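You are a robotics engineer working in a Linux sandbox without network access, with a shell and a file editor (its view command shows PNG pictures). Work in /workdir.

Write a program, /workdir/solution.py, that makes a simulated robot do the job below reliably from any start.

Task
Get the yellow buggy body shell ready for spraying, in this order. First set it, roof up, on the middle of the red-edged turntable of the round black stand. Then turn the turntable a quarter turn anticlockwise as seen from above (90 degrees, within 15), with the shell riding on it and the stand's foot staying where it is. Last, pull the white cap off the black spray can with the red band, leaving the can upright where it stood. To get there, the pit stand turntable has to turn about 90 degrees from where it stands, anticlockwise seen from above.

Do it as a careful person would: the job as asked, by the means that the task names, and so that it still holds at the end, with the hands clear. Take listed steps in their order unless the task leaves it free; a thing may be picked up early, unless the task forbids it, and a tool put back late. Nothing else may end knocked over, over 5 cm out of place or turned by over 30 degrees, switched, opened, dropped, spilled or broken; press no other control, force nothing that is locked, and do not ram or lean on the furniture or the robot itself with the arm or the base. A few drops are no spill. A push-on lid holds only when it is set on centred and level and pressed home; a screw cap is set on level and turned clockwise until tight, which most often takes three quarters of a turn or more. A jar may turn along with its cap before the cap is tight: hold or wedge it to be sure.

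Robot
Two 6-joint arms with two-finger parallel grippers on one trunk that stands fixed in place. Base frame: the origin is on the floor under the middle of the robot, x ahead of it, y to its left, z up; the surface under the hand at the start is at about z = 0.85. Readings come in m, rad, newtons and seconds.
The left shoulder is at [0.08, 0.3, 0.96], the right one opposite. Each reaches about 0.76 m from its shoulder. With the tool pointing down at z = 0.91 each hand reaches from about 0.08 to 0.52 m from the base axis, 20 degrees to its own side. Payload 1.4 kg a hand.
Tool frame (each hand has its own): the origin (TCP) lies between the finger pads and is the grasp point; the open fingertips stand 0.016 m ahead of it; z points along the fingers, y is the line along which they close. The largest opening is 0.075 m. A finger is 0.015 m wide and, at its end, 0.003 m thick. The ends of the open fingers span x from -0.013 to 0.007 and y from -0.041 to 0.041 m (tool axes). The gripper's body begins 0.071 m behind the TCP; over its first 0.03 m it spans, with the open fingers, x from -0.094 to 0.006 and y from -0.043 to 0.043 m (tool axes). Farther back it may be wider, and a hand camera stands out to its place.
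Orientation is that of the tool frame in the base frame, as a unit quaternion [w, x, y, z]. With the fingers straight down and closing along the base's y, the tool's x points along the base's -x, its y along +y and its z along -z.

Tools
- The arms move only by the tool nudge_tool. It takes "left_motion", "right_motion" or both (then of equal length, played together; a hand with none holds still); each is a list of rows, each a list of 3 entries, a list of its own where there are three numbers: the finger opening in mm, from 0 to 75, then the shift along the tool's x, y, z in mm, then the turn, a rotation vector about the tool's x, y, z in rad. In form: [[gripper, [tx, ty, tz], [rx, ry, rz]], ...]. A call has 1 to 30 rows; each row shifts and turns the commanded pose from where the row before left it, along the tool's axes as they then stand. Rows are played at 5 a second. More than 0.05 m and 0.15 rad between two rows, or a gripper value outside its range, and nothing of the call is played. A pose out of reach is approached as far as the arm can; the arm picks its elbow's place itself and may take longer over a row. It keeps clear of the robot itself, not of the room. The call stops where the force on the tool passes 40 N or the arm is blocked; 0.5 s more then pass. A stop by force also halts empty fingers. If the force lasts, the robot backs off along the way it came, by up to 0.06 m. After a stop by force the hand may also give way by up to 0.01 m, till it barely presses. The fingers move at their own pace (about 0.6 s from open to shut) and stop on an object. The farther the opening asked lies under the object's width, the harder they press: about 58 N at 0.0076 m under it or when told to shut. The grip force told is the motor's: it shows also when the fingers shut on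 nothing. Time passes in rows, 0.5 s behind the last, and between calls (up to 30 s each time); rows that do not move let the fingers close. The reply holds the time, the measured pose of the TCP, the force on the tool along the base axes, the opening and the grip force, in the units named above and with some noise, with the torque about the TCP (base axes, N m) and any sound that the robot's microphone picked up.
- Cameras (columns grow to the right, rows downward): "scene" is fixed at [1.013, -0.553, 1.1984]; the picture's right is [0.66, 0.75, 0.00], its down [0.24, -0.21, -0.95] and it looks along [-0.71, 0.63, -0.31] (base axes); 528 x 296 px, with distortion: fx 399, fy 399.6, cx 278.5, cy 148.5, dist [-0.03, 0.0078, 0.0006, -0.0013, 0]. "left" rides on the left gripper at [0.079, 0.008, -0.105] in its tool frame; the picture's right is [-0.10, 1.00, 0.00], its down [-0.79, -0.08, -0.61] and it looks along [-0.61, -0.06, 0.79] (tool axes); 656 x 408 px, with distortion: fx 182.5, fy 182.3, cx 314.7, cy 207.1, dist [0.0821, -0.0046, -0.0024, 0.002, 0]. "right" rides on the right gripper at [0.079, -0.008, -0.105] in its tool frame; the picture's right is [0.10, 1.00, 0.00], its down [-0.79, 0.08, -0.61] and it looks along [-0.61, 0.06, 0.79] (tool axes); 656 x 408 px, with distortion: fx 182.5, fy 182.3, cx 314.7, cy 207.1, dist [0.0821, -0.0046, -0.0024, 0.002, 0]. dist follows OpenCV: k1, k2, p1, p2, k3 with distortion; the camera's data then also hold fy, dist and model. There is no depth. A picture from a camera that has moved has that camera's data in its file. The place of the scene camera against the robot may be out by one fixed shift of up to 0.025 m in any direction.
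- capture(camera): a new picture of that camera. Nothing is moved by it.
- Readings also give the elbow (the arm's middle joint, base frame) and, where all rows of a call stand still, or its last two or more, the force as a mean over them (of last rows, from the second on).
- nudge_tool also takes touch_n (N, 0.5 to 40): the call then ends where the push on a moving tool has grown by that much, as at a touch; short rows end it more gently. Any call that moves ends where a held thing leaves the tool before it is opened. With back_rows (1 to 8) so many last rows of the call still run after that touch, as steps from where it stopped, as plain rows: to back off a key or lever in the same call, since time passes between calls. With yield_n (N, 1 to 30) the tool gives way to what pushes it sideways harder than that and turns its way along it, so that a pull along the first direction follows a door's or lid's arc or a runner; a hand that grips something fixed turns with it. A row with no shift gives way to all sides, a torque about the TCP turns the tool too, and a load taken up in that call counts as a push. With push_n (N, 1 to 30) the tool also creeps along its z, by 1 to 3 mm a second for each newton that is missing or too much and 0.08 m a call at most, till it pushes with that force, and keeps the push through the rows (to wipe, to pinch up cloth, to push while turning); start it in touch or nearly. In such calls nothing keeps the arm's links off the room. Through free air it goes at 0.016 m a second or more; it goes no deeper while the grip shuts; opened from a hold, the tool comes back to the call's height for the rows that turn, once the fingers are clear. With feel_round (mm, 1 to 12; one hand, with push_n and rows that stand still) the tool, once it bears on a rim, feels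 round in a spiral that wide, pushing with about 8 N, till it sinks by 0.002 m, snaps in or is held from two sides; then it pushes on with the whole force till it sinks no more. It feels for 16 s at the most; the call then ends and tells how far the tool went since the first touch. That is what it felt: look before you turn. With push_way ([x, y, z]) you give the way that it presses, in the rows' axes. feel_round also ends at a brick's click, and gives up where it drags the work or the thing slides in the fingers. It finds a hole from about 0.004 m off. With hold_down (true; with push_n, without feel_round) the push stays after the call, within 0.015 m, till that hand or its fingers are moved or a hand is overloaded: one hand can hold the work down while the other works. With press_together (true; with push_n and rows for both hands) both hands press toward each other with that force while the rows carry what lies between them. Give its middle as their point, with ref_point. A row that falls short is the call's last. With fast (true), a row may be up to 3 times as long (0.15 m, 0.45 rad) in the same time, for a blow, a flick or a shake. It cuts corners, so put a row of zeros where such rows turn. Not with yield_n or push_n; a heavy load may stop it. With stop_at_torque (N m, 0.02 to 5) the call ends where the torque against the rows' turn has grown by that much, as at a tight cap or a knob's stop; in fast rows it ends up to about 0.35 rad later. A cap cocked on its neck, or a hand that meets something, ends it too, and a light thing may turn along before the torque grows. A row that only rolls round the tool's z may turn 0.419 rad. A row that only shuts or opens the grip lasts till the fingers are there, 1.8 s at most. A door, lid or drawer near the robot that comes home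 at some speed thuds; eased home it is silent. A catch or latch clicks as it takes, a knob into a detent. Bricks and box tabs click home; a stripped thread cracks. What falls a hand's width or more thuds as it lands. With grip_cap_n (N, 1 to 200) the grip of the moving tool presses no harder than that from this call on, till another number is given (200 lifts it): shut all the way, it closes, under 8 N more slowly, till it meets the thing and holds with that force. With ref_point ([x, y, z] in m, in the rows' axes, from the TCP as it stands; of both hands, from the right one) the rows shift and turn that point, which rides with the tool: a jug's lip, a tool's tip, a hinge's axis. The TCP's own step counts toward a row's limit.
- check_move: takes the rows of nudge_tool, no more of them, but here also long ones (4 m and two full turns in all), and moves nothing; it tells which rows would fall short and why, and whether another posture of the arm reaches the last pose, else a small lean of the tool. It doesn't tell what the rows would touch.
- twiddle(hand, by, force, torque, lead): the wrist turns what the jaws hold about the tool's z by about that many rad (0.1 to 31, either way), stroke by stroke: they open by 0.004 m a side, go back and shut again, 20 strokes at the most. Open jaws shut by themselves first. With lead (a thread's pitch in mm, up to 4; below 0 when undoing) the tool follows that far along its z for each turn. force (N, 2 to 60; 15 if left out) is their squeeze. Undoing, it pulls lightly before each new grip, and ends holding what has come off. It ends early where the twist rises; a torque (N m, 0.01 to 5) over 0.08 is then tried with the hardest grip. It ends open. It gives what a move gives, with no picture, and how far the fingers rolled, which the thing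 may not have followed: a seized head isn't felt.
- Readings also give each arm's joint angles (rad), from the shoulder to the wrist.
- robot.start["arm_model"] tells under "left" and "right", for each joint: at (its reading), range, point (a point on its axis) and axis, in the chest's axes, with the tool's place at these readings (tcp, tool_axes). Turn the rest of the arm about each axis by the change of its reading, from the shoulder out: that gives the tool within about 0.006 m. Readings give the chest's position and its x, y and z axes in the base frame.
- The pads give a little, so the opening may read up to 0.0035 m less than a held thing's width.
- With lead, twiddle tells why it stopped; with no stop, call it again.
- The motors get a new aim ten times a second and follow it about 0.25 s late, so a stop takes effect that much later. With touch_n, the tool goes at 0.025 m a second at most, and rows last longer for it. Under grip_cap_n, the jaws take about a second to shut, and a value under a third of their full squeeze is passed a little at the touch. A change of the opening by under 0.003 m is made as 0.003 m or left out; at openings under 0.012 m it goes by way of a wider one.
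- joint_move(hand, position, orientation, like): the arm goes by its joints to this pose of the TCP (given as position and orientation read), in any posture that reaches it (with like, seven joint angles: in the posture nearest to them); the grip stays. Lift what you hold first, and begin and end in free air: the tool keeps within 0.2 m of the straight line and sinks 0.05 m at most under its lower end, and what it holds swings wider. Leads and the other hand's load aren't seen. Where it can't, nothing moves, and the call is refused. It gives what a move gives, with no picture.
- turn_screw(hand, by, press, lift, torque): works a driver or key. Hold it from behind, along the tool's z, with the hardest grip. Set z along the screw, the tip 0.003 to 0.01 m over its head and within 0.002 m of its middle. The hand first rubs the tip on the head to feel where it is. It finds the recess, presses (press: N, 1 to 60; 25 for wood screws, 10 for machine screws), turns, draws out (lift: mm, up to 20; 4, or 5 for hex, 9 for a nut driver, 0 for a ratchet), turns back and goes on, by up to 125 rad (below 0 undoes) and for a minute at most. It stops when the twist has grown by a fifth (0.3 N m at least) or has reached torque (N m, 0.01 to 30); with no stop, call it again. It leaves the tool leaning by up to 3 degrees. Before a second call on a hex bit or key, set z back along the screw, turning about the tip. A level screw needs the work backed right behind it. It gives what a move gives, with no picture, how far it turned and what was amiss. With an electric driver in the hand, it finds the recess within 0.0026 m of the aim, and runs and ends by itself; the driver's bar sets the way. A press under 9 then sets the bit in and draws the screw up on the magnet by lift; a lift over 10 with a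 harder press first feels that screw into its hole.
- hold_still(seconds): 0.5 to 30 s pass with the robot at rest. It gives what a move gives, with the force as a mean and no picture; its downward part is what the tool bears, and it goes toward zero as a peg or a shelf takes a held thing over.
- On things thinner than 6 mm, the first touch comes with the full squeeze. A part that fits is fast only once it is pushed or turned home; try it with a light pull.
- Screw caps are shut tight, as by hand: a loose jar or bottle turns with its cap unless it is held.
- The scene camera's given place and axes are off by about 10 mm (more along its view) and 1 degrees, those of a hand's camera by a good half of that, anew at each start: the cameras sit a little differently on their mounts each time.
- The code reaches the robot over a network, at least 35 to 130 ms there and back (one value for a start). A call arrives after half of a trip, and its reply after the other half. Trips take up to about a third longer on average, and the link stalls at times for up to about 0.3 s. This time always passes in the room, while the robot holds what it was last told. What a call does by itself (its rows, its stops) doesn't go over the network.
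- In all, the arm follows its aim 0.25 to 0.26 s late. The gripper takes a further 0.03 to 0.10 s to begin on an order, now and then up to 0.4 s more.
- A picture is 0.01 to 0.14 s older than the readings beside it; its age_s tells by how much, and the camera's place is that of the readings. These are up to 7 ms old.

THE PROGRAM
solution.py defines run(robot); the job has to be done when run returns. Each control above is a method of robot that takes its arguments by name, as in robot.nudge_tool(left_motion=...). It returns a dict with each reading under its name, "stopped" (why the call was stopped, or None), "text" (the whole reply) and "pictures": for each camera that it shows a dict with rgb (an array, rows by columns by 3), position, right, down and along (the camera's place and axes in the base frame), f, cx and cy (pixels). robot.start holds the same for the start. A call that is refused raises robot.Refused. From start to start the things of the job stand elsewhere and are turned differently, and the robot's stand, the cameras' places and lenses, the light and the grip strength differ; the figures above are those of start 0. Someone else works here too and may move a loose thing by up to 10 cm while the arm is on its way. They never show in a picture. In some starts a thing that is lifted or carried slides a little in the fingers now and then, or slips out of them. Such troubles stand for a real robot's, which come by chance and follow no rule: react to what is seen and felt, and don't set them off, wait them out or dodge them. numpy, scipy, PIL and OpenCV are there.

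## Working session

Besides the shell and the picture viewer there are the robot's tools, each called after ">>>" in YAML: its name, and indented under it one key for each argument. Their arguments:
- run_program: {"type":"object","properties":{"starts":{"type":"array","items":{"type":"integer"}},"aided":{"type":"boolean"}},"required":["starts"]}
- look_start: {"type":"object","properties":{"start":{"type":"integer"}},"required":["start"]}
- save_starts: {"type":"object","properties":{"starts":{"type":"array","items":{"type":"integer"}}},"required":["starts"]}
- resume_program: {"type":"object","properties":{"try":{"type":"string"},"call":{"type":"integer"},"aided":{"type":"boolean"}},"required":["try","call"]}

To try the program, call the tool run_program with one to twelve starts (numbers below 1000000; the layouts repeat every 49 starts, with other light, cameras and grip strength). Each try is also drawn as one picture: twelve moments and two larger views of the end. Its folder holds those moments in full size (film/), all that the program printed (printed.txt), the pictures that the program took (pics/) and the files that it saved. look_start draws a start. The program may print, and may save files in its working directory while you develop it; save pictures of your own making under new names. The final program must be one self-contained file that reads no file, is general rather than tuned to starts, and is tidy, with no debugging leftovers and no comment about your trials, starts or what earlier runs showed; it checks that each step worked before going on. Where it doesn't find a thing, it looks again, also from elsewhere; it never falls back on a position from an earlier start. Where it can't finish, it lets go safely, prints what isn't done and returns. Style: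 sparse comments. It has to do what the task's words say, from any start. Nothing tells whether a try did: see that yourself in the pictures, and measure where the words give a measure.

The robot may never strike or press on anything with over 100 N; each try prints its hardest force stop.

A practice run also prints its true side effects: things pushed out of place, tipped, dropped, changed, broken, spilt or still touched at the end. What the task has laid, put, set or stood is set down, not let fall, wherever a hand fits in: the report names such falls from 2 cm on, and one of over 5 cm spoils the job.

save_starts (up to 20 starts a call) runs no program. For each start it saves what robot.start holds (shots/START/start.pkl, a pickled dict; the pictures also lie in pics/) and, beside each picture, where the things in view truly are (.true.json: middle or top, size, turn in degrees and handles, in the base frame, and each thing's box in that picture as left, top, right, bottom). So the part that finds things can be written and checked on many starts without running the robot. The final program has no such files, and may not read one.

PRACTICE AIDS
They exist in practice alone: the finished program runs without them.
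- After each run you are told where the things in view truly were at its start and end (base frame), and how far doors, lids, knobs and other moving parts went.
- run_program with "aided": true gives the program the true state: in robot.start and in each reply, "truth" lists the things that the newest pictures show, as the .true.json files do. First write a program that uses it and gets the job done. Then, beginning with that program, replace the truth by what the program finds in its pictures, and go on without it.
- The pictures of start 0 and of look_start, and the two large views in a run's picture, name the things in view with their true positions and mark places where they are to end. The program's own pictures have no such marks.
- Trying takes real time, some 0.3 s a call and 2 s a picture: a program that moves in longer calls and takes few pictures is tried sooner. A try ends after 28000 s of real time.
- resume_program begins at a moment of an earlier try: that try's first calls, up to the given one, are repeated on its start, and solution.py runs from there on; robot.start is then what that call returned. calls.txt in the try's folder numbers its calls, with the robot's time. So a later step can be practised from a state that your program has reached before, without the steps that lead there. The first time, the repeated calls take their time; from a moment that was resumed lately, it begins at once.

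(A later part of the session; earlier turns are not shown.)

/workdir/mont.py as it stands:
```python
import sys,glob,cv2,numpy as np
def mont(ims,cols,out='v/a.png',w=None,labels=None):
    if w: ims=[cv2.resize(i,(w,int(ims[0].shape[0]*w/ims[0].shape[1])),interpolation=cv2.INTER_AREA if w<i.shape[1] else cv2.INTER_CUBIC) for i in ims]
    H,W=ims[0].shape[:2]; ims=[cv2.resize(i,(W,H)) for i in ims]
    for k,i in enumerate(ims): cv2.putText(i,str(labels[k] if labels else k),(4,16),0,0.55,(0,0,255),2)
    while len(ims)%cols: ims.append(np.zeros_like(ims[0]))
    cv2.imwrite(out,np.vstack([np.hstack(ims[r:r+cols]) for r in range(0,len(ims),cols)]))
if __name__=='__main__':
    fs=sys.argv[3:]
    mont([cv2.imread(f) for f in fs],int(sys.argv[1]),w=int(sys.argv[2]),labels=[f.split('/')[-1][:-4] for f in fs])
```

```bash
cd /workdir && sed -n 300,375p dev/job.py; sed -n 120,400p runs/060_start2019/log.txt | cut -c1-150 | head -80
```

```text
        self.release_shell()

    def skim_shell(self, path):
        """Carries the held shell through these poses just over the mat."""
        arm, width = self.right, self.right.opening()
        held = self.loads["right"][1]
        self.check(arm.push_on(raised(arm.pose(), SKIM_HEIGHT), *(T @ inv(held) for T in path), turn=0.12))
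        self.loads["right"] = ("shell", held, raised(path[-1], -SKIM_HEIGHT) @ inv(held))
        st(arm, f'skimmed {1000 * (arm.pose() @ held)[2, 3] - 850:.1f}')
        if arm.opening() < width - 0.002:
            raise Failed("the shell slides in the fingers")

    def carry_shell(self, H, D):
        arm, G = self.right, self.things["shell"] @ H
        name, other = ("shell", "stand") if self.on_stand() else ("stand", "shell")
        # A shell that slips from high up, or while half over the turntable, may fall on its roof: it stays low and then comes lengthwise.
        over = raised(D, CARRY_HEIGHT)
        beside = run_up(self.bench, arm, H, over) if self.things["shell"][2, 3] == TABLE else None
        low = [] if beside is None else low_way(self.bench, arm, H, beside)
        passes = [G, raised(G, 0.07), D @ H, raised(D @ H, 0.07), (over if beside is None else beside) @ H] + [T @ H for T in low[::5]]
        busy = [arm.balls(T, OPEN) for T in passes]
        self.align_left(name, heading_of(D @ H) - QUARTER, beside=[other], busy=busy, shell=raised(D, 0.015))
        self.pinch_shell(G, SHELL_GRIP, 0.002)
        if low:
            self.skim_shell(low)
        G, held = arm.pose(), self.loads["right"][1]
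        top = raised(G, TABLE + PAD_Z + CARRY_HEIGHT - apply(G @ held, SHELL_RIM)[:, 2].min())
        inward = -rotz(arm.outward(G[:3, 3]))[:, 0]
        top = next((T for T in (shifted(top, d * inward) for d in (0, 0.015, 0.03, 0.05)) if arm.room(T) > 0.02), raised(G, HOVER))
        self.check(arm.push_on(raised(G, 0.02), top, step=0.012))
        self.travel(arm, arm.reaching((over if beside is None else beside) @ inv(held)))
        dbg_drop(self, arm.pose(), arm.reaching(over @ inv(held)))
        self.check(arm.push_on(arm.reaching(over @ inv(held))))
        self.look(arm)
        G = self.line_up(D)
        if arm.settle(arm.reaching(raised(G, 0.007)), within=0.001) > 0.005:
            self.park(self.left)
            self.arrive(arm, arm.reaching(raised(G, 0.007)))
        say('above', (1000 * (arm.pose() - G)[:3, 3]).round(1))
        G = arm.reaching(raised(G, -0.002))
        self.check(arm.push_on(G, step=0.003))
        self.arrive(arm, G, within=0.002, tries=1)
        say('down2', (1000 * (arm.pose() - G)[:3, 3]).round(1))
        self.release_shell()
        self.park(self.left)

    def line_up(self, D):
        """Brings the held shell over its place D while the left hand watches from the side; gives the pose that sets it down."""
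        arm, P = self.right, self.things["stand"]
        _, held, home = self.loads["right"]
        for _ in range(3):
            arm.settle(arm.reaching(raised(D @ inv(held), 0.015)), tries=2)
            sight, S = self.look(self.left), arm.pose() @ held
            sight.cover(hand_parts(arm.opening()), arm.pose())
            F, share = track_shell(sight, S, sigma=(0.01, 0.01, 0.003, 0.05, 0.05, 0.05))
            sight.cover(HULL + WING, F)
            Q, counts = fit_stand(sight, P)
            dbg_watch(self, S, F, Q, share, counts)
            if arm.opening() < 0.025 or share < 0.35:
                raise Failed("the shell is not seen in the hand")
            if counts[:, 0].sum() < max(10, 0.4 * counts[:, 1].sum()):
                raise Failed("the stand is no longer where it was seen")
            # A place across the line of sight is surer than one along it. Glare can mislead the fit, so the tail's end has to agree.
            axes = rotz(np.arctan2(*(S - sight.pose)[1::-1, 3]))
            miss = (F - S - Q + P)[:3, 3] @ axes
            miss[1] = np.median([0, miss[1], miss[1] + tail_offset(sight, F, axes[:, 1])])
            say('  miss', (miss * 1000).round(1))
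            miss *= abs(miss) > [0.016, 0.004, np.inf]
            if not miss.any():
                break
            held = held @ frame(p=axes @ miss @ D[:3, :3])
            self.loads["right"] = ("shell", held, home)
        return D @ inv(held)

    # The turntable

#27 look right lev True area 0.028 True miss [-4.6  0.5 -0.4  0.2] dq [ 0.1  0.7 -0.2 -2.7  1.2  2.6] [-13.1   2.    0.5]
#28 look right lev True area 0.028 True miss [-3.5  0.3 -0.3 -0.1] dq [-0.   0.9 -0.2 -2.9  1.1  2.5] [-14.7   2.8   0.9]
TROUBLE the shell could not be set on the middle of the turntable
DUMP 3
#29 look right lev True area 0.034 True miss [ 3.6 -0.4  0.4  0.1] dq [ 0.4  0.4 -0.1 -2.4  1.4  2.8] [-11.1   0.8  -0.1]
  leaning 1.85 0
  spot shell [ 0.5657 -0.0725  0.8812] -16.8 
#30 look right lev True area 0.013 True miss [ 8.5 -0.7  0.4  0.6] dq [ 0.7  0.5 -0.2 -2.5  1.6  3.1] [-11.3  -1.1   0.7]
  spot stand MISS
#31 look right lev False area 0.014 False miss [ 4.9 -1.8  0.4 -2. ] dq [ 0.2  0.7 -0.2 -2.6  1.4  2.7] [-13.5   0.7   1.2]
  spot stand MISS
#32 look right lev True area 0.016 True miss [-0.9  0.6  0.5  0.1] dq [ 0.3  0.6 -0.1 -2.6  1.3  2.8] [-12.2  -0.1   0.4]
counts [[4, 6], [10, 11]] dyaw 8.6 match 0.23 83
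  spot stand [ 0.5664 -0.0398  0.85  ] 85.1 
  spot can [0.4969 0.0992 0.8499] 0.0 
#33 look right lev True area 0.030 True miss [-0.3 -0.   0.   0.1] dq [ 0.4  0.6 -0.1 -2.6  1.3  2.8] [-12.3  -0.2   0.6]
  leaning 1.85 0
  spot shell [ 0.5659 -0.0727  0.8801] -16.7 
DUMP 4
#34 look right lev True area 0.044 True miss [ 2.9 -0.4  0.2 -0.6] dq [ 0.3  0.5 -0.2 -2.4  1.5  2.8] [-11.8   0.6   0.7]
#35 look right lev True area 0.030 True miss [-0.5  0.1 -0.1  0.1] dq [ 0.4  0.5 -0.1 -2.5  1.4  2.8] [-11.9   0.2   0.4]
#36 look right lev True area 0.030 True miss [ 0.4 -0.1  0.   0.1] dq [ 0.4  0.5 -0.2 -2.4  1.4  2.8] [-11.8   0.2   0.6]
TROUBLE the shell could not be set on the middle of the turntable
DUMP 5
#37 look right lev True area 0.034 True miss [ 1.6 -0.1 -0.  -0.1] dq [ 0.4  0.5 -0.2 -2.4  1.4  2.8] [-11.7   0.5   0.5]
  leaning 1.86 0
  spot shell [ 0.5644 -0.0706  0.8817] -16.8 
#38 look right lev True area 0.013 True miss [ 6.6 -0.4  0.2  0.3] dq [ 0.4  0.5 -0.2 -2.4  1.5  2.9] [-12.    0.1   1. ]
  spot stand MISS
#39 look right lev False area 0.014 False miss [ 4.2 -1.7  0.4 -1.9] dq [-0.1  0.7 -0.2 -2.3  1.3  2.4] [-13.7   2.6   1.6]
  spot stand MISS
#40 look right lev True area 0.016 True miss [ 0.   0.5  0.4 -0. ] dq [ 0.1  0.6 -0.2 -2.4  1.3  2.7] [-12.7   1.1   1.1]
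counts [[4, 6], [10, 11]] dyaw 7.4 match 0.22 74
  spot stand [ 0.5679 -0.0415  0.85  ] 85.1 
  spot can [0.499  0.0982 0.8496] 0.0 
#41 look right lev True area 0.030 True miss [-0.5 -0.   0.   0.1] dq [ 0.2  0.6 -0.2 -2.4  1.4  2.7] [-12.2   0.5   0.9]
  leaning 1.86 0
  spot shell [ 0.5659 -0.0728  0.8799] -16.8 
DUMP 6
#42 look right lev True area 0.059 True miss [ 2.4 -0.3 -0.2 -0.4] dq [ 0.3  0.4 -0.1 -2.3  1.5  2.8] [-11.5   0.9   0.9]
#43 look right lev True area 0.028 True miss [-5.3  0.5 -0.4  0.3] dq [ 0.2  0.6 -0.2 -2.4  1.4  2.7] [-12.4   0.9   0.9]
#44 look right lev True area 0.034 True miss [ 1.5 -0.2  0.3  0.2] dq [ 0.4  0.4 -0.1 -2.2  1.5  2.8] [-11.    0.    0.8]
TROUBLE the shell could not be set on the middle of the turntable
DUMP 7
#45 look right lev True area 0.033 True miss [ 0.6 -0.1  0.1  0.2] dq [ 0.3  0.4 -0.1 -2.2  1.5  2.7] [-11.1   0.8   0.6]
  leaning 1.86 1.21
  spot shell [ 0.5648 -0.0733  0.8817] -16.9 
#46 look right lev True area 0.012 True miss [ 6.1 -0.5  0.1  0.3] dq [ 0.5  0.4 -0.2 -2.3  1.5  2.9] [-11.2  -0.3   0.8]
  spot stand MISS
#47 look right lev False area 0.013 False miss [ 4.6 -1.6  0.4 -1.9] dq [-0.2  0.6 -0.2 -2.1  1.4  2.3] [-13.4   2.6   2. ]
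  spot stand MISS
#48 look right lev True area 0.016 True miss [-1.   0.8  0.4  0.1] dq [ 0.3  0.4 -0.1 -2.2  1.4  2.8] [-11.2   1.1   0.8]
counts [[4, 6], [10, 11]] dyaw 6.3 match 0.23 82
  spot stand [ 0.5674 -0.0416  0.85  ] 85.1 
  spot can [0.4986 0.0981 0.8497] 0.0 
#49 look right lev True area 0.030 True miss [-1.4 -0.  -0.1  0.2] dq [ 0.2  0.5 -0.2 -2.3  1.4  2.7] [-11.7   1.1   1. ]
  leaning 1.88 1.2
  spot shell [ 0.5656 -0.0729  0.88  ] -16.8 
DUMP 8
#50 look right lev True area 0.044 True miss [ 1.9 -0.3  0.2 -0.4] dq [ 0.2  0.4 -0.2 -2.1  1.5  2.7] [-11.5   2.2   1.2]
#51 look right lev True area 0.031 True miss [-1.   0.2 -0.1  0.3] dq [ 0.2  0.4 -0.2 -2.2  1.4  2.7] [-11.5   1.4   1.1]
#52 look right lev True area 0.031 True miss [ 0.2 -0.1  0.1  0.1] dq [ 0.3  0.4 -0.2 -2.1  1.5  2.7] [-11.2   1.1   1.1]
TROUBLE the shell could not be set on the middle of the turntable
DUMP 9
#53 look right lev True area 0.031 True miss [-0.8  0.1 -0.   0. ] dq [ 0.1  0.4 -0.1 -2.2  1.4  2.6] [-11.7   2.    0.9]
  leaning 1.87 0
  spot shell [ 0.5653 -0.0723  0.8804] -16.8 
#54 look right lev True area 0.014 True miss [ 7.1 -0.6  0.3  0.7] dq [ 0.5  0.4 -0.2 -2.2  1.6  3. ] [-11.4  -0.4   1.1]
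  spot stand MISS
#55 look right lev False area 0.013 False miss [ 4.5 -1.6  0.4 -1.9] dq [-0.   0.6 -0.2 -2.1  1.4  2.4] [-13.3   2.3   1.9]
  spot stand MISS
#56 look right lev True area 0.011 True miss [-1.1  1.2  0.9  1.2] dq [ 0.6  0.4 -0.1 -2.2  1.6  3. ] [-10.7   0.1   0.9]
counts [[2, 7], [12, 13]] dyaw 13.8 match 0.41 94
  spot stand [ 0.5559 -0.0346  0.85  ] 85.1 
  spot can [0.4871 0.1023 0.848 ] -0.0 
#57 look right lev True area 0.031 True miss [-1.2  0.1 -0.   0.1] dq [ 0.4  0.5 -0.2 -2.2  1.5  2.8] [-11.4   1.5   1. ]
  leaning 1.86 0
  spot shell [ 0.5653 -0.0712  0.88  ] -16.7 
DUMP 10
#58 look right lev True area 0.028 True miss [-4.7  0.5 -0.5 -0.2] dq [ 0.3  0.5 -0.2 -2.3  1.4  2.7] [-12.3   2.    1.1]
```

```bash
cd /workdir && cat dev/plan.py
```

```text
OPEN, HOVER, QUARTER = 0.075, 0.04, np.pi / 2
ARM_SPACE = 0.03  # the robot keeps its arms about this much farther apart than they need
ASIDE = [(0.04, 0), (0.04, 0.05), (0.09, 0.02), (0.09, 0.1), (0.03, 0.16), (0.15, 0.08), (0.15, 0.2), (0.22, 0.16)]


def length(*path):
    return sum(np.dot(apart(A, B), [1, 0.08]) for A, B in zip(path, path[1:]))


def leg(arm, A, B):
    """Poses from A to B: on the straight line if that is within reach, or else joint by joint."""
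    path = spaced(A, B, 0.025, 0.1)
    least = min(0, arm.room(A), arm.room(B))
    if min(map(arm.room, path)) < least - 1e-6:
        a, b = arm.joints(A), arm.joints(B)
        path = [shifted(arm.kin.tool(a + (b - a) * u), arm.shift) for u in np.linspace(0, 1, 2 * len(path) + 1)[1:-1]] + [B]
    return path


def route(bench, arm, goal, load=None, space=0.025):
    """The shortest of some ways to the goal that keeps the arm clear, and its load (name, pose in the hand) clear and over the bench."""
    start, other = arm.pose(), arm.other.balls(arm.other.pose(), arm.other.opening())
    edge, random = min(bench.front() + 0.04, start[0, 3], goal[0, 3]), np.random.default_rng(0)

    def gap(T):
        balls = arm.balls(T, arm.opening())
        if not load:
            return min(bench.gap(balls), ball_gap(balls, other) - ARM_SPACE)
        balls = np.vstack([balls, outline(load[0], T @ load[1])])
        return min(bench.gap(balls, **{load[0]: None}), ball_gap(balls, other) - ARM_SPACE, T[0, 3] - edge + space)

    def clearance(A, B):
        worst = 0
        for T in leg(arm, A, B):
            wanted = min(space, *(g + 0.25 * length(T, E) for E, g in ends))
            worst = min(worst, gap(T) - wanted, T[2, 3] + 0.02 - min(start[2, 3], goal[2, 3]))
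            if worst <= best:
                break
        return worst

    def stops(E, spread):
        inward = -rotz(arm.outward(E[:3, 3]))[:, 0]
        poses = [backed(E, 0.08)] + [shifted(E, up * UP + back * inward) for up, back in ASIDE]
        if spread:
            poses += [shifted(arm.kin.tool(q), arm.shift) for q in random.normal(arm.joints(E), spread, (120, 7))]
        poses = [T for T in poses if arm.room(T) > 0.02 and T[2, 3] >= E[2, 3] - 0.005]
        return [(0, E)] + [(clearance(E, T), T) for T in poses]

    ends = [(start, gap(start) - 0.003), (goal, max(gap(goal), 0) - 0.003)]
    best, path = -0.012, None
    for spread in (0, 0.25, 0.45):
        ways = product(stops(start, spread), stops(goal, spread))
        for (a, A), (b, B) in sorted(ways, key=lambda v: length(start, v[0][1], v[1][1], goal)):
            worst = min(a, b, clearance(A, B)) if min(a, b) > best else best
            if worst > best:
                best, path = worst, leg(arm, start, A) + leg(arm, A, B) + leg(arm, B, goal)
            if best >= 0:
                break
        if best > -0.005:
            break
    if path is None:
        raise Failed(f"the {arm.side} arm finds no free way")
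    return path


def vantages(bench, arm, names, heading=None, tilt=0.7, busy=()):
    """Poses from which the hand's camera has the whole of these things in view, best first; busy are balls to keep clear of."""
    P = np.vstack([apply(bench.things[name], OUTLINES[name]) for name in names])
    centre, hidden = (P.max(0) + P.min(0)) / 2, cv2.dilate(arm.hidden(OPEN), np.ones((21, 21)))
    outward, mat = arm.outward(centre), CELLS[::10, ::10][bench.bare[::10, ::10]]
    other = np.vstack([arm.other.balls(arm.other.pose(), OPEN), *busy])
    found = []
    for side, lean, dip in product(np.radians(range(-60, 61, 20)), (0.3, 0.5, 0.7, 0.9, 1.1), (0.2, 0.3, 0.4, 0.5)):
        T = aim(np.zeros(3), lean, outward + side)
        for far in (0.2, 0.225, 0.25, 0.28, 0.32, 0.37, 0.43):
            V = shifted(T, centre - far * aim(centre, lean + dip, outward + side)[:3, 2] - apply(T, arm.mount[:3, 3]))
            px = arm.lens.project(P, V @ arm.mount)
            if not arm.lens.inside(px, 16).all() or sample(hidden, px).mean() > 0.03 or arm.room(V) < 0.1:
                continue
            balls, eye = arm.balls(V, OPEN), apply(V, arm.mount[:3, 3])
            lines = np.vstack([strung([*eye, 0], [*p, 0], 0.03) for p in P[::5]])
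            if min(bench.gap(balls), ball_gap(balls, other) - ARM_SPACE) > 0.035 and eye[2] > TABLE + 0.11:
                blocked = bench.things_gap(lines, **dict.fromkeys(names)) < 0.005
                off = abs(side if heading is None else wrap(outward + side - heading))
                near = mat[np.linalg.norm(mat - eye, axis=1) < min(2.8 * (eye[2] - TABLE), 0.36)]
                area = arm.lens.inside(arm.lens.project(near, V @ arm.mount)).sum() * (10 * CELL) ** 2
                end_on = unit((eye - centre)[:2]) @ bench.things["shell"][:2, 0] if "shell" in names else 0
                cost = far + 0.06 * off + 0.05 * abs(lean - tilt) + 0.15 * blocked + 6 * max(0.02 - area, 0)
                cost += 0.08 * min(end_on, 0) ** 4 + 0.12 * bench.doubt * end_on ** 2
                found.append((cost + 0.05 * bench.whim() + 2 * bench.doubt * max(TABLE + 0.17 - eye[2], 0), V))
                break
    return [V for _, V in sorted(found, key=lambda t: t[0])]


# The shut fingers where they cross the turntable's edge: distance ahead of the TCP and half thickness.
BLADE = np.array([[0.0125, 0.0015], [0.01, 0.002], [0.007, 0.0025], [0.004, 0.003], [0.001, 0.004], [-0.005, 0.006]])
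PUSH_Z = TABLE + 0.046


def pushing(P, corner, way, tilt, heading, slack=0.0):
    """Pose of the shut hand that touches the turntable P by a corner, so as to turn it this way round."""
    long_side = corner[0] * corner[1] * way < 0
    a = np.arctan2(corner[1], corner[0]) + yaw(P) - way * np.radians(np.arange(0, 45, 0.5))
    ahead = rotz(heading)[:, 0]
    tcp = P[:3, 3] * [1, 1, 0] + UP * PUSH_Z - BLADE[0, 0] * ahead
    tcp = tcp + ((0.058 if long_side else 0.0605) + slack) * np.column_stack([np.cos(a), np.sin(a), 0 * a])
    free = (from_plate(apply(inv(P), tcp[:, None] + BLADE[:, :1] * ahead)) - BLADE[:, 1]).min(1) >= min(slack, 0.007) - 0.0005
    return aim(tcp[free.argmax()], tilt, heading) if free.any() else None


def plan_push(bench, arm, P, S, angle, short_side=8.0, least=-0.003):
    """Cost and poses of the best push that turns the turntable P, with the shell S on it, by this angle."""
    way, riding = np.sign(angle), inv(P) @ S
    stages = [P @ frame(rotz(a)) for a in np.linspace(0, angle, int(abs(angle) / 0.27) + 2)]
    headings = arm.outward(P[:3, 3]) + np.radians(np.arange(-75, 76, 15))
    swerve = abs(headings[:, None] - headings)
    swerve = np.where(swerve < 0.3, 0.3 * swerve, np.inf)
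    best = (np.inf, None)
    for corner, tilt in product(product([-PLATE[0], PLATE[0]], [-PLATE[1], PLATE[1]]), (0.75, 0.9, 1.05)):
        handicap = 0 if corner[0] * corner[1] * way < 0 else short_side
        if from_shell(apply(inv(riding), [[*corner, PAD_Z]]))[0] < least + 0.005 or handicap >= best[0]:
            continue

        def price(T, Q, reach=0.02):
            if T is None or arm.room(T) < reach:
                return np.inf
            balls = arm.balls(T, 0)
            gap = bench.gap(balls, stand=None, foot=Q, shell=None)
            graze = (from_shell(apply(inv(Q @ riding), balls[:, :3])) - balls[:, 3]).min()
            return np.exp(2 - min(gap, graze) / 0.004) + 0.1 / (1 + 10 * arm.room(T)) if gap > 0.002 and graze > least else np.inf

        entry = [pushing(P, corner, way, tilt, h, 0.01) for h in headings]
        total = np.array([price(T, P) + (0 if T is None else price(raised(T, HOVER), P, 0)) for T in entry])
        total += handicap + 40 * max(tilt - 0.85, 0) ** 2
        paths = [[T] for T in entry]
        for k, Q in enumerate(stages):
            turning = total + (swerve if k else np.where(swerve == 0, 0, np.inf))
            total, before = turning.min(1), turning.argmin(1)
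            poses = [pushing(Q, corner, way, tilt, h) if t < best[0] else None for h, t in zip(headings, total)]
            total = total + [price(T, Q) for T in poses]
            paths = [paths[i] + [T] for i, T in zip(before, poses)]
        leave = [pushing(Q, corner, way, tilt, h, 0.01) if t < best[0] else None for h, t in zip(headings, total)]
        total = total + [price(T, Q) + (0 if T is None else price(raised(T, HOVER), Q, 0)) for T in leave]
        if total.min() < best[0]:
            best = (total.min(), paths[total.argmin()] + [leave[total.argmin()]])
    return best


GRIP_PLACE, DRAG_PLACE, BALANCE, CARRY_HEIGHT, SKIM_HEIGHT = -0.012, -0.018, 0.011, 0.022, 0.017
ALIGNING = 0.1  # shutting fingers turn the lying shell into line with them by about this much at most
HOLD_TILTS = (0.15, 0.25, 0.35, 0.45, 0.55, 0.65, 0.75, 0.85, 0.92, 0.98, 1.04, 1.09, 1.15, 1.2)


def margin(bench, arm, path, **changes):
    """The less of the open hand's clearance and of its reach to spare, along these poses."""
    room = min(map(arm.room, path))
    return room if room < 0 else min(0.1 * room, *(bench.gap(arm.balls(T, OPEN), **changes) for T in path))


def descent(G, height=HOVER):
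    return [raised(G, height), raised(G, height / 2), G]


def shell_holds(bench, arm, S, place=GRIP_PLACE, skew=0.0, roll=0.0, steepest=1.2):
    """The holds by the cabin that the hand can take on the shell where it lies."""
    cabin = frame(rot([roll, 0, 0]), [place, 0, 0.0425 + 0.012 * abs(roll)])
    holds = [cabin @ aim(np.zeros(3), tilt, end + skew) for tilt in HOLD_TILTS if tilt <= steepest for end in (0, np.pi)]
    return [H for H in holds if margin(bench, arm, [S @ T for T in descent(H)], shell=None if skew or roll else S) > 0.004]


def sweep(S, P, angle):
    """Where the shell S passes while the turntable P turns by this angle, and a little more."""
    turns = np.linspace(-0.1 * np.sign(angle), angle + 0.12 * np.sign(angle), 24)
    return np.vstack([outline("shell", P @ frame(rotz(a)) @ inv(P) @ S) for a in turns])


def resting_places(bench, arm, P, angle):
    """Poses for the shell on the turntable P from which it can be turned by this angle, each with a cost.

    The hollow shell stands on its rim and is heavy at the tail, so it has to lie across the pad and a little forward.
    """
    places = []
    for a in np.radians(np.add.outer([0, 180], np.arange(40, 141, 10)).ravel()):
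        S = P @ lying([0, 0, a], PAD_Z) @ frame(p=[BALANCE, 0, 0])
        gap = bench.things_gap(sweep(S, P, angle), shell=None, stand=None)
        if gap > 0.008:
            slant = 10 * max(abs(np.cos(a)) - 0.3, 0) ** 2
            places.append((slant + np.exp(3 - gap / 0.004) + plan_push(bench, arm, P, S, angle, np.inf, 0.002)[0], S))
    return [(cost, S) for cost, S in places if np.isfinite(cost)]


def plan_carry(bench, arm, S, places):
    """The hold on the shell and its pose on the turntable, or None if no one hold serves for both places."""
    best = (np.inf, None)
    for H, (cost, D) in product(shell_holds(bench, arm, S), places):
        cost += 3 * (tilt_of(H) - 0.7) ** 2 + 0.2 * abs(wrap(yaw(D) - yaw(S))) + 0.5 * bench.whim()
        if cost < best[0]:
            path = [arm.reaching(T, most) for T, most in zip(descent(D @ H), (0.15, 0.12, 0.09))]
            spare, pitch = margin(bench, arm, path, shell=D), np.mean([tilt_of(T) - tilt_of(H) for T in path])
            cost += 0.15 / min(arm.room(S @ H), arm.room(path[2])) + 100 * pitch + np.exp(2 - spare / 0.003) if spare > 0.004 else np.inf
            best = min(best, (cost, (H, D)), key=lambda t: t[0])
    return best[1]


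def run_up(bench, arm, H, D):
    """The shell's pose beside the stand from which it comes to D lengthwise, or None if there is no room for that."""
    P, heading = bench.things["stand"], heading_of(D @ H)
    most = np.clip(wrap(np.arctan2(*(P - bench.things["shell"])[1::-1, 3]) - heading), -0.5, 0.5)
    for turn in np.linspace(most, 0, 4):
        S = frame(rotz(turn) @ D[:3, :3], [*(P[:3, 3] - 0.18 * rotz(heading + turn)[:, 0])[:2], D[2, 3]])
        path = [S] + spaced(S, D, 0.04, 1)[:-1]
        gap = min(bench.gap(outline("shell", T), shell=None) for T in path)
        if S[0, 3] > bench.front() + 0.04 and min(gap, margin(bench, arm, [T @ H for T in path[:-1]], shell=None)) > 0.014:
            return S
    return None


def low_way(bench, arm, H, B):
    """The shell's poses on a way toward B just over the mat, as far as the mat is bare."""
    S, depth, front = raised(bench.things["shell"], SKIM_HEIGHT), bench.free_depth("shell"), bench.front()
    B = raised(B, S[2, 3] - B[2, 3])

    def is_free(T):
        P = outline("shell", T)
        bare = (depth(P[P[:, 0] > front + 0.05, :3]) > 0).all() and T[0, 3] >= min(front + 0.06, S[0, 3], B[0, 3])
        return bare and bench.things_gap(P, shell=None) > 0.01 and margin(bench, arm, [T @ H], shell=None) > 0.005

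    ways, steps = [], np.arange(-0.09, 0.091, 0.03)
    for step, u in product(product(steps, steps, [0]), (0, 0.25, 0.5)):
        ways.append([S, *(frame(between(S, B, v)[:3, :3], between(S, B, 0.5)[:3, 3] + step) for v in (u, 1 - u)), B])
    best = (length(S, B), [])
    for way in sorted(ways, key=lambda way: length(*way)):
        if 0.2 * length(*way) < best[0]:
            path = list(takewhile(is_free, (T for pair in zip(way, way[1:]) for T in spaced(*pair, 0.015, 0.12))))
            best = min(best, (0.2 * length(S, *path) + length(([S] + path)[-1], B), path), key=lambda t: t[0])
    return best[1]


def plan_drag(bench, arm, S, places):
    """Hand poses that pinch the shell, askew if need be, and slide it over bare mat to where it can be carried from."""
    depth, pivot = bench.free_depth("shell"), frame(p=[DRAG_PLACE, 0, 0])
    is_free = lambda path: all(depth(apply(T, OUTLINES["shell"])).min() > 0.004 for T in path)
    slant = lambda M: abs(np.sin(yaw(M) - arm.outward(M[:3, 3])))
    ends = [lying([S[0, 3] + dx, S[1, 3] + dy, yaw(S) + np.radians(turn)], TABLE)
            for dx, dy, turn in product(np.arange(-0.14, 0.03, 0.02), np.arange(-0.06, 0.07, 0.02), range(-90, 91, 15))]
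    ends = [M for M in ends if slant(M) < 0.72 and is_free([M])]
    ends.sort(key=lambda M: across(M, S) + 0.01 * apart(M, S)[1] + 0.1 * slant(M) + 2 * max(across(M, frame(p=arm.kin.base)) - 0.55, 0))
    served = {}
    for skew, roll in sorted(product(np.radians(range(-40, 41, 10)), (0, -0.15, 0.15, -0.3, 0.3)), key=lambda g: g[0] ** 2 + 12 * g[1] ** 2):
        A = S @ pivot @ frame(rotz(np.clip(skew, -ALIGNING, ALIGNING))) @ inv(pivot)
        holds = [inv(A) @ S @ H for H in shell_holds(bench, arm, S, DRAG_PLACE, skew, roll, 0.92) if arm.room(S @ H) > 0.08]
        if not holds or not is_free(spaced(S, A, 0.01, 0.1)):
            continue
        for k, M in enumerate(ends[:150]):
            via = frame(A[:3, :3], M[:3, 3])
            path = spaced(A, via, 0.015, 0.15) + spaced(via, M, 0.015, 0.15)
            if served.get(k, True) and is_free(path):
                spare = lambda H: margin(bench, arm, descent(M @ H) + [T @ H for T in path], shell=None)
                H = max(holds, key=spare)
                if spare(H) > 0.004:
                    served[k] = plan_carry(bench, arm, M, places)
                    if served[k]:
                        return [T @ H for T in (A, via, M)]
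    return None


def plan_shell(bench, right, left):
    """A plan to carry the shell to the turntable and None, or None and one to slide it first; None if there is neither."""
    S, P = bench.things["shell"], bench.things["stand"]
    for pusher in (right, left):
        places = resting_places(bench, pusher, P, QUARTER)
        carry = plan_carry(bench, right, S, places)
        drag = plan_drag(bench, right, S, places) if places and not carry and S[2, 3] == TABLE else None
        if carry or drag:
            return carry, drag
    return None


def turning_room(bench, right, left, D, angle):
    """Balls that fill the room needed to turn the turntable, with the shell at D, by this angle."""
    P = bench.things["stand"]
    for arm in (right, left):
        path = plan_push(bench, arm, P, D, angle)[1]
        if path:
            return np.vstack([sweep(D, P, angle)] + [arm.balls(T, 0) for T in path])
    return None


BODY_HOLD, CAP_HOLD, STANDOFF = 0.112, 0.181, 0.08


def approach(G):
    return [backed(G, STANDOFF), backed(G, STANDOFF / 2), G]


def can_holds(bench, arm, C, *others):
    """Nearly level holds on the can's body that also serve at its other places, each with its margin."""
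    found = []
    for a in np.radians(range(-80, 31, 8)):
        for tilt in (1.55, 1.47, 1.39):
            H = backed(aim(UP * BODY_HOLD, tilt, arm.outward(C[:3, 3]) + a), 0.003)
            spare = min(margin(bench, arm, approach(T @ H) + [raised(T @ H, 0.02)], can=None) for T in (C, *others))
            if spare > 0.008:
                found.append((min(spare, 0.05 * (tilt - 1.2)), H))
                break
    return found


def plan_uncap(bench, left, right, C, home, steepest=1.5):
    """Holds on the can at C, on its body for the left hand and on its cap for the right; or None."""
    if right.room(aim(C[:3, 3] + UP * CAP_HOLD, steepest, right.outward(C[:3, 3]))) < 0.1:
        return None
    bodies = [(m, G, left.balls(C @ G, OPEN)) for m, G in can_holds(bench, left, C, home)]
    best = (np.inf, None)
    for tilt, a in product(np.arange(0.9, steepest + 0.01, 0.1), np.radians(range(-30, 61, 10))):
        H = aim(UP * CAP_HOLD, tilt, right.outward(C[:3, 3]) + a)
        path = approach(C @ H) + [raised(C @ H, 0.04)]
        spare = margin(bench, right, path, can=None)
        if spare > 0.006:
            balls = np.vstack([right.balls(T, OPEN) for T in path[1:3]])
            for m, G, holder in bodies:
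                gap = ball_gap(balls, holder)
                cost = 4 * max(tilt - 1, 0) ** 2 + sum(np.exp(1 - g / 0.008) for g in (gap, spare, m)) + 0.7 * bench.whim()
                best = min(best, (cost if gap > 0.004 else np.inf, (G, H)), key=lambda t: t[0])
    return best[1]


def can_shifts(bench, C):
    """Places near the can, nearest first, that it can be moved to over bare mat."""
    depth = bench.free_depth("can")
    steps = np.arange(-0.135, 0.136, 0.015)
    for d in sorted(product(steps, steps, [0]), key=np.linalg.norm)[1:]:
        M = shifted(C, d)
        path = spaced(C, M, 0.01, 1)
        if all(depth(T[None, :3, 3])[0] > CAN_RADIUS + 0.004 for T in path) and bench.things_gap(outline("can", M), can=None) > 0.03:
            yield M


CAP_DOWN_TILT = 0.95


def plan_cap_place(bench, arm, height, busy):
    """The hand's pose that sets the cap, held at this height over its rim, on the nearest roomy patch of mat."""
    spots = CELLS[::8, ::8].reshape(-1, 3)
    free = bench.free_depth()
    depth = free(spots)
    cost = np.linalg.norm((spots - arm.pose()[:3, 3])[:, :2], axis=1) - 6 * np.minimum(depth, 0.075)
    for i in np.argsort(cost):
        if depth[i] > CAN_RADIUS + 0.012:
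            for a in (0, -0.35, 0.35, -0.7, 0.7):
                T = aim(spots[i] + UP * height, CAP_DOWN_TILT, arm.outward(spots[i]) + a)
                behind = T[:3, 3] - np.outer(np.arange(0.04, 0.17, 0.02), unit(T[:3, 2] * [1, 1, 0]))
                on_mat = behind[behind[:, 0] > bench.front() + 0.03]
                if (free(on_mat) > 0.02).all() and min(map(arm.room, descent(T, 0.07))) > 0.1:
                    balls = np.vstack([arm.balls(U, OPEN) for U in descent(T, 0.07)] + [outline("cap", frame(p=spots[i]))])
                    if min(bench.things_gap(balls), ball_gap(balls, busy) - ARM_SPACE) > 0.03:
                        return T
    raise Failed("no free place for the cap")
```

```bash
cd /workdir && ls runs/060_start2019 runs/060_start2019/film runs/060_start2019/pics | head -100; cat dev/base.py | head -80; cat dev/sv.py
```

```text
runs/060_start2019:
calls.txt
dump_1.pkl
dump_10.pkl
dump_11.pkl
dump_12.pkl
dump_13.pkl
dump_14.pkl
dump_15.pkl
dump_16.pkl
dump_17.pkl
dump_18.pkl
dump_19.pkl
dump_2.pkl
dump_3.pkl
dump_4.pkl
dump_5.pkl
dump_6.pkl
dump_7.pkl
dump_8.pkl
dump_9.pkl
film
film.png
log.txt
pics
printed.txt
sights.pkl
solution.py

runs/060_start2019/film:
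00_0s.png
01_25s.png
02_66s.png
03_92s.png
04_121s.png
05_180s.png
06_229s.png
07_329s.png
08_434s.png
09_542s.png
10_745s.png
11_816s.png

runs/060_start2019/pics:
000_left.json
000_left.png
000_right.json
000_right.png
000_scene.json
000_scene.png
007_left.json
007_left.png
010_right.json
010_right.png
014_right.json
014_right.png
017_right.json
017_right.png
020_right.json
020_right.png
042_right.json
042_right.png
045_right.json
045_right.png
048_left.json
048_left.png
050_right.json
050_right.png
064_right.json
064_right.png
067_left.json
067_left.png
081_right.json
081_right.png
084_right.json
084_right.png
114_right.json
114_right.png
117_right.json
117_right.png
120_right.json
120_right.png
125_right.json
125_right.png
127_left.json
127_left.png
130_right.json
130_right.png
133_left.json
133_left.png
154_right.json
154_right.png
178_right.json
178_right.png
180_right.json
180_right.png
182_right.json
182_right.png
185_right.json
185_right.png
import re,sys,pickle,json,glob,os,time
import numpy as np, cv2
from copy import copy
from functools import partial, cached_property
from itertools import product, takewhile
from scipy.spatial.distance import cdist
from scipy.ndimage import gaussian_filter1d, binary_fill_holes
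from scipy.spatial import cKDTree
sys.path.insert(0,'/workdir')
from mont import mont
for _f in ["kin","cam","weave","edges","hand","body","things","arm","bench","plan"]: exec(open(f'/workdir/dev/{_f}.py').read())
np.set_printoptions(precision=4,suppress=True,linewidth=200)
def start(i): return pickle.load(open(f'/workdir/shots/{i}/start.pkl','rb'))
def things(i):
    T={}
    for c in ['scene','left','right']:
        for t in json.load(open(f'/workdir/shots/{i}/pics/000_{c}.true.json'))['things']: T.setdefault(t['name'],t)
    return T
def loadpic(f):
    d=json.load(open(f[:-4]+'.json')); d['rgb']=cv2.imread(f)[...,::-1].copy(); return d
def top(v,c,half=0.15,res=0.0005,z=0.85,pose=None):
    g=np.arange(-half,half,res); Y,X=np.meshgrid(c[1]-g,c[0]-g)
    return sample(v.rgb,v.project(np.dstack([X,Y,0*X+z]),pose))[...,::-1].copy()
def pose_of(r, side):
    w, x, y, z = r[side + "_orientation"]
    return frame(Rotation.from_quat([x, y, z, w]).as_matrix(), r[side + "_position"])
def nominal(side):
    s=1 if side=='left' else -1
    return frame(Rotation.from_matrix(np.array([[-0.098*s,-0.7872,-0.6088],[0.9952,-0.0775*s,-0.0605*s],[0,-0.6118,0.791]])).as_matrix(),[0.079,0.008*s,-0.105])
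def things(i):
    T={}
    for c in ['scene','left','right']:
        for t in json.load(open(f'/workdir/shots/{i}/pics/000_{c}.true.json'))['things']: T.setdefault(t['name'],t)
    T.setdefault('pit stand',{'centre':T['pit stand top']['top']})
    return T
def overlay(v,sets,size=(520,400),pad=24,gamma=0.7,focus=None):
    q=np.vstack(sets) if focus is None else focus; q=q[v.inside(q,-30)]; c=(q.max(0)+q.min(0))/2; s=min(np.array(size)/(np.ptp(q,axis=0)+pad)); h=np.array(size)/2
    im=cv2.warpAffine((255*(v.rgb[...,::-1]/255.)**gamma).astype(np.uint8),np.array([[s,0,h[0]-s*c[0]],[0,s,h[1]-s*c[1]]]),size,flags=cv2.INTER_CUBIC)
    for k,px in enumerate(sets):
        for u in (px-c)*s+h: cv2.circle(im,tuple(int(round(a)) for a in u),1,[(0,255,0),(255,255,0),(255,0,255),(0,255,255),(255,0,0)][k%5],-1)
    return im[::-1,::-1].copy()
class Fake:
    def __init__(s,i): s.start=start(i)
def world(i):
    r=Fake(i); latest=dict(r.start); L=Arm(r,'left',latest); R=Arm(r,'right',latest); L.other,R.other=R,L
    for A in (L,R): A.offsets=np.zeros(7); A.shift=np.zeros(3); A.clues=[]
    t=things(i); B=Bench(); st=t['pit stand']['centre']
    B.things['stand']=lying([*st[:2],0],TABLE); B.things['can']=lying([*t['red spray paint can']['centre'][:2],0],TABLE)
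    B.things['shell']=lying([*t['buggy body shell']['centre'][:2],np.radians(t['buggy body shell']['yaw']-90)],TABLE); B.left_end=st[1]+.39
    X,Y=CELLS[...,0]-st[0],CELLS[...,1]-st[1]
    rect=lambda x0,x1,y0,y1:(X>x0)&(X<x1)&(Y>y0)&(Y<y1)
    B.bare=rect(-.175,.3,-.65,.39)&~rect(.135,1,-.5,-.27)&~rect(.09,.16,-.04,.15)&~rect(.13,1,.17,1)&~rect(.18,1,-.14,-.085)
    for n in B.things: B.eyes[n]=B.things[n][:3,3]+[-.18,0,.2]; B.bare&=~B.footprint(n,.006,True)
    for A in (L,R): A.latest[A.side+'_position']=[.33,A.kin.base[1],1.11]
    return B,L,R
def sights(run):
    d=glob.glob(f'/workdir/runs/{run}*')[0]; Z=pickle.load(open(d+'/sights.pkl','rb'))
    fs=[f for f in sorted(glob.glob(d+'/pics/*.png')) if 'scene' not in f and not os.path.basename(f).startswith('000')]
    class L:
        def __len__(s): return len(Z)
        def __getitem__(s,k):
            z=Z[k]; v=View(loadpic(fs[k])); si=Sight(v,z['pose'],cv2.dilate(paint(v,hand_parts(z['opening']),z['mount']),np.ones((7,7))),z['levelled']); si.z=z; return si
    return L()
def whole(si,sets=(),gamma=0.75):
    im=(255*(si.view.rgb[...,::-1]/255.)**gamma).astype(np.uint8).copy()
    for k,px in enumerate(sets):
        for u in px: cv2.circle(im,tuple(int(round(a)) for a in u),1,[(0,255,0),(255,255,0),(255,0,255),(0,255,255),(255,0,0)][k%5],-1)
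    return im[::-1,::-1].copy()
def true_pose(si,name):
    t=si.z['truth']
    if name=='shell': t=t['buggy body shell']; return lying([*t['centre'][:2],np.radians(t['yaw']-90)],t['centre'][2]-.022)
    if name=='can': t=t['red spray paint can']; return lying([*t['centre'][:2],0],t['centre'][2]-.089)
    t=t['pit stand turntable']; return lying([*t['centre'][:2],np.radians(t['now'])],TABLE)
def replay(run,i,upto=None):
    B,L,R=world(i); B.bare[:]=False; B.left_end=.3; Z=sights(run)
    for k in range(upto or len(Z)):
        si=Z[k]; B.note(si,keep=si.z['side']=='right')
    return B,L,R
def barepic(B,extra=()):
    im=np.dstack([B.bare*120]*3).astype(np.uint8)
exec(open('dev/base.py').read())
run,name=sys.argv[1:3]; Z=sights(run); ks=[int(a) for a in sys.argv[3:]]; ims=[]
for k in ks:
    si=Z[k]
    try: sets=[si.project(apply(true_pose(si,n),OUTLINES[n])) for n in name.split(',') if n!='-']
    except KeyError: sets=[]
    ims.append(whole(si,sets))
mont(ims,2 if len(ks)<7 else 3,labels=ks,w=780 if len(ks)<7 else 560)
```

```bash
cd /workdir && export OMP_NUM_THREADS=1 && python dev/sv.py 060_start2019 - 11 12 13 14 15 22 && cat runs/060_start2019/calls.txt | sed -n 78,122p | cut -c1-220
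```

```text
78 136.4 s nudge_tool
79 137.2 s nudge_tool
80 138.7 s nudge_tool
81 139.5 s nudge_tool
82 141.1 s nudge_tool
83 141.9 s nudge_tool
84 143.2 s nudge_tool
85 144.0 s nudge_tool
86 145.0 s nudge_tool
87 145.8 s nudge_tool
88 147.3 s nudge_tool
89 149.2 s nudge_tool
90 150.8 s nudge_tool
91 153.6 s nudge_tool
92 153.7 s capture
93 170.3 s nudge_tool
94 170.3 s capture
95 180.4 s nudge_tool
96 180.5 s capture
97 193.3 s nudge_tool
98 194.3 s nudge_tool
99 196.9 s nudge_tool
100 197.0 s capture
101 202.2 s nudge_tool
102 202.2 s capture
103 204.6 s nudge_tool
104 204.6 s capture
105 207.5 s nudge_tool
106 208.2 s nudge_tool
107 208.3 s capture
108 210.0 s nudge_tool
109 210.8 s nudge_tool
110 212.1 s nudge_tool
111 213.3 s nudge_tool
112 214.5 s nudge_tool
113 216.2 s nudge_tool
114 217.6 s nudge_tool
115 218.4 s nudge_tool
116 219.7 s nudge_tool
117 221.1 s nudge_tool
118 222.3 s nudge_tool
119 224.3 s nudge_tool
120 227.0 s nudge_tool
121 229.0 s nudge_tool
122 230.4 s nudge_tool
```

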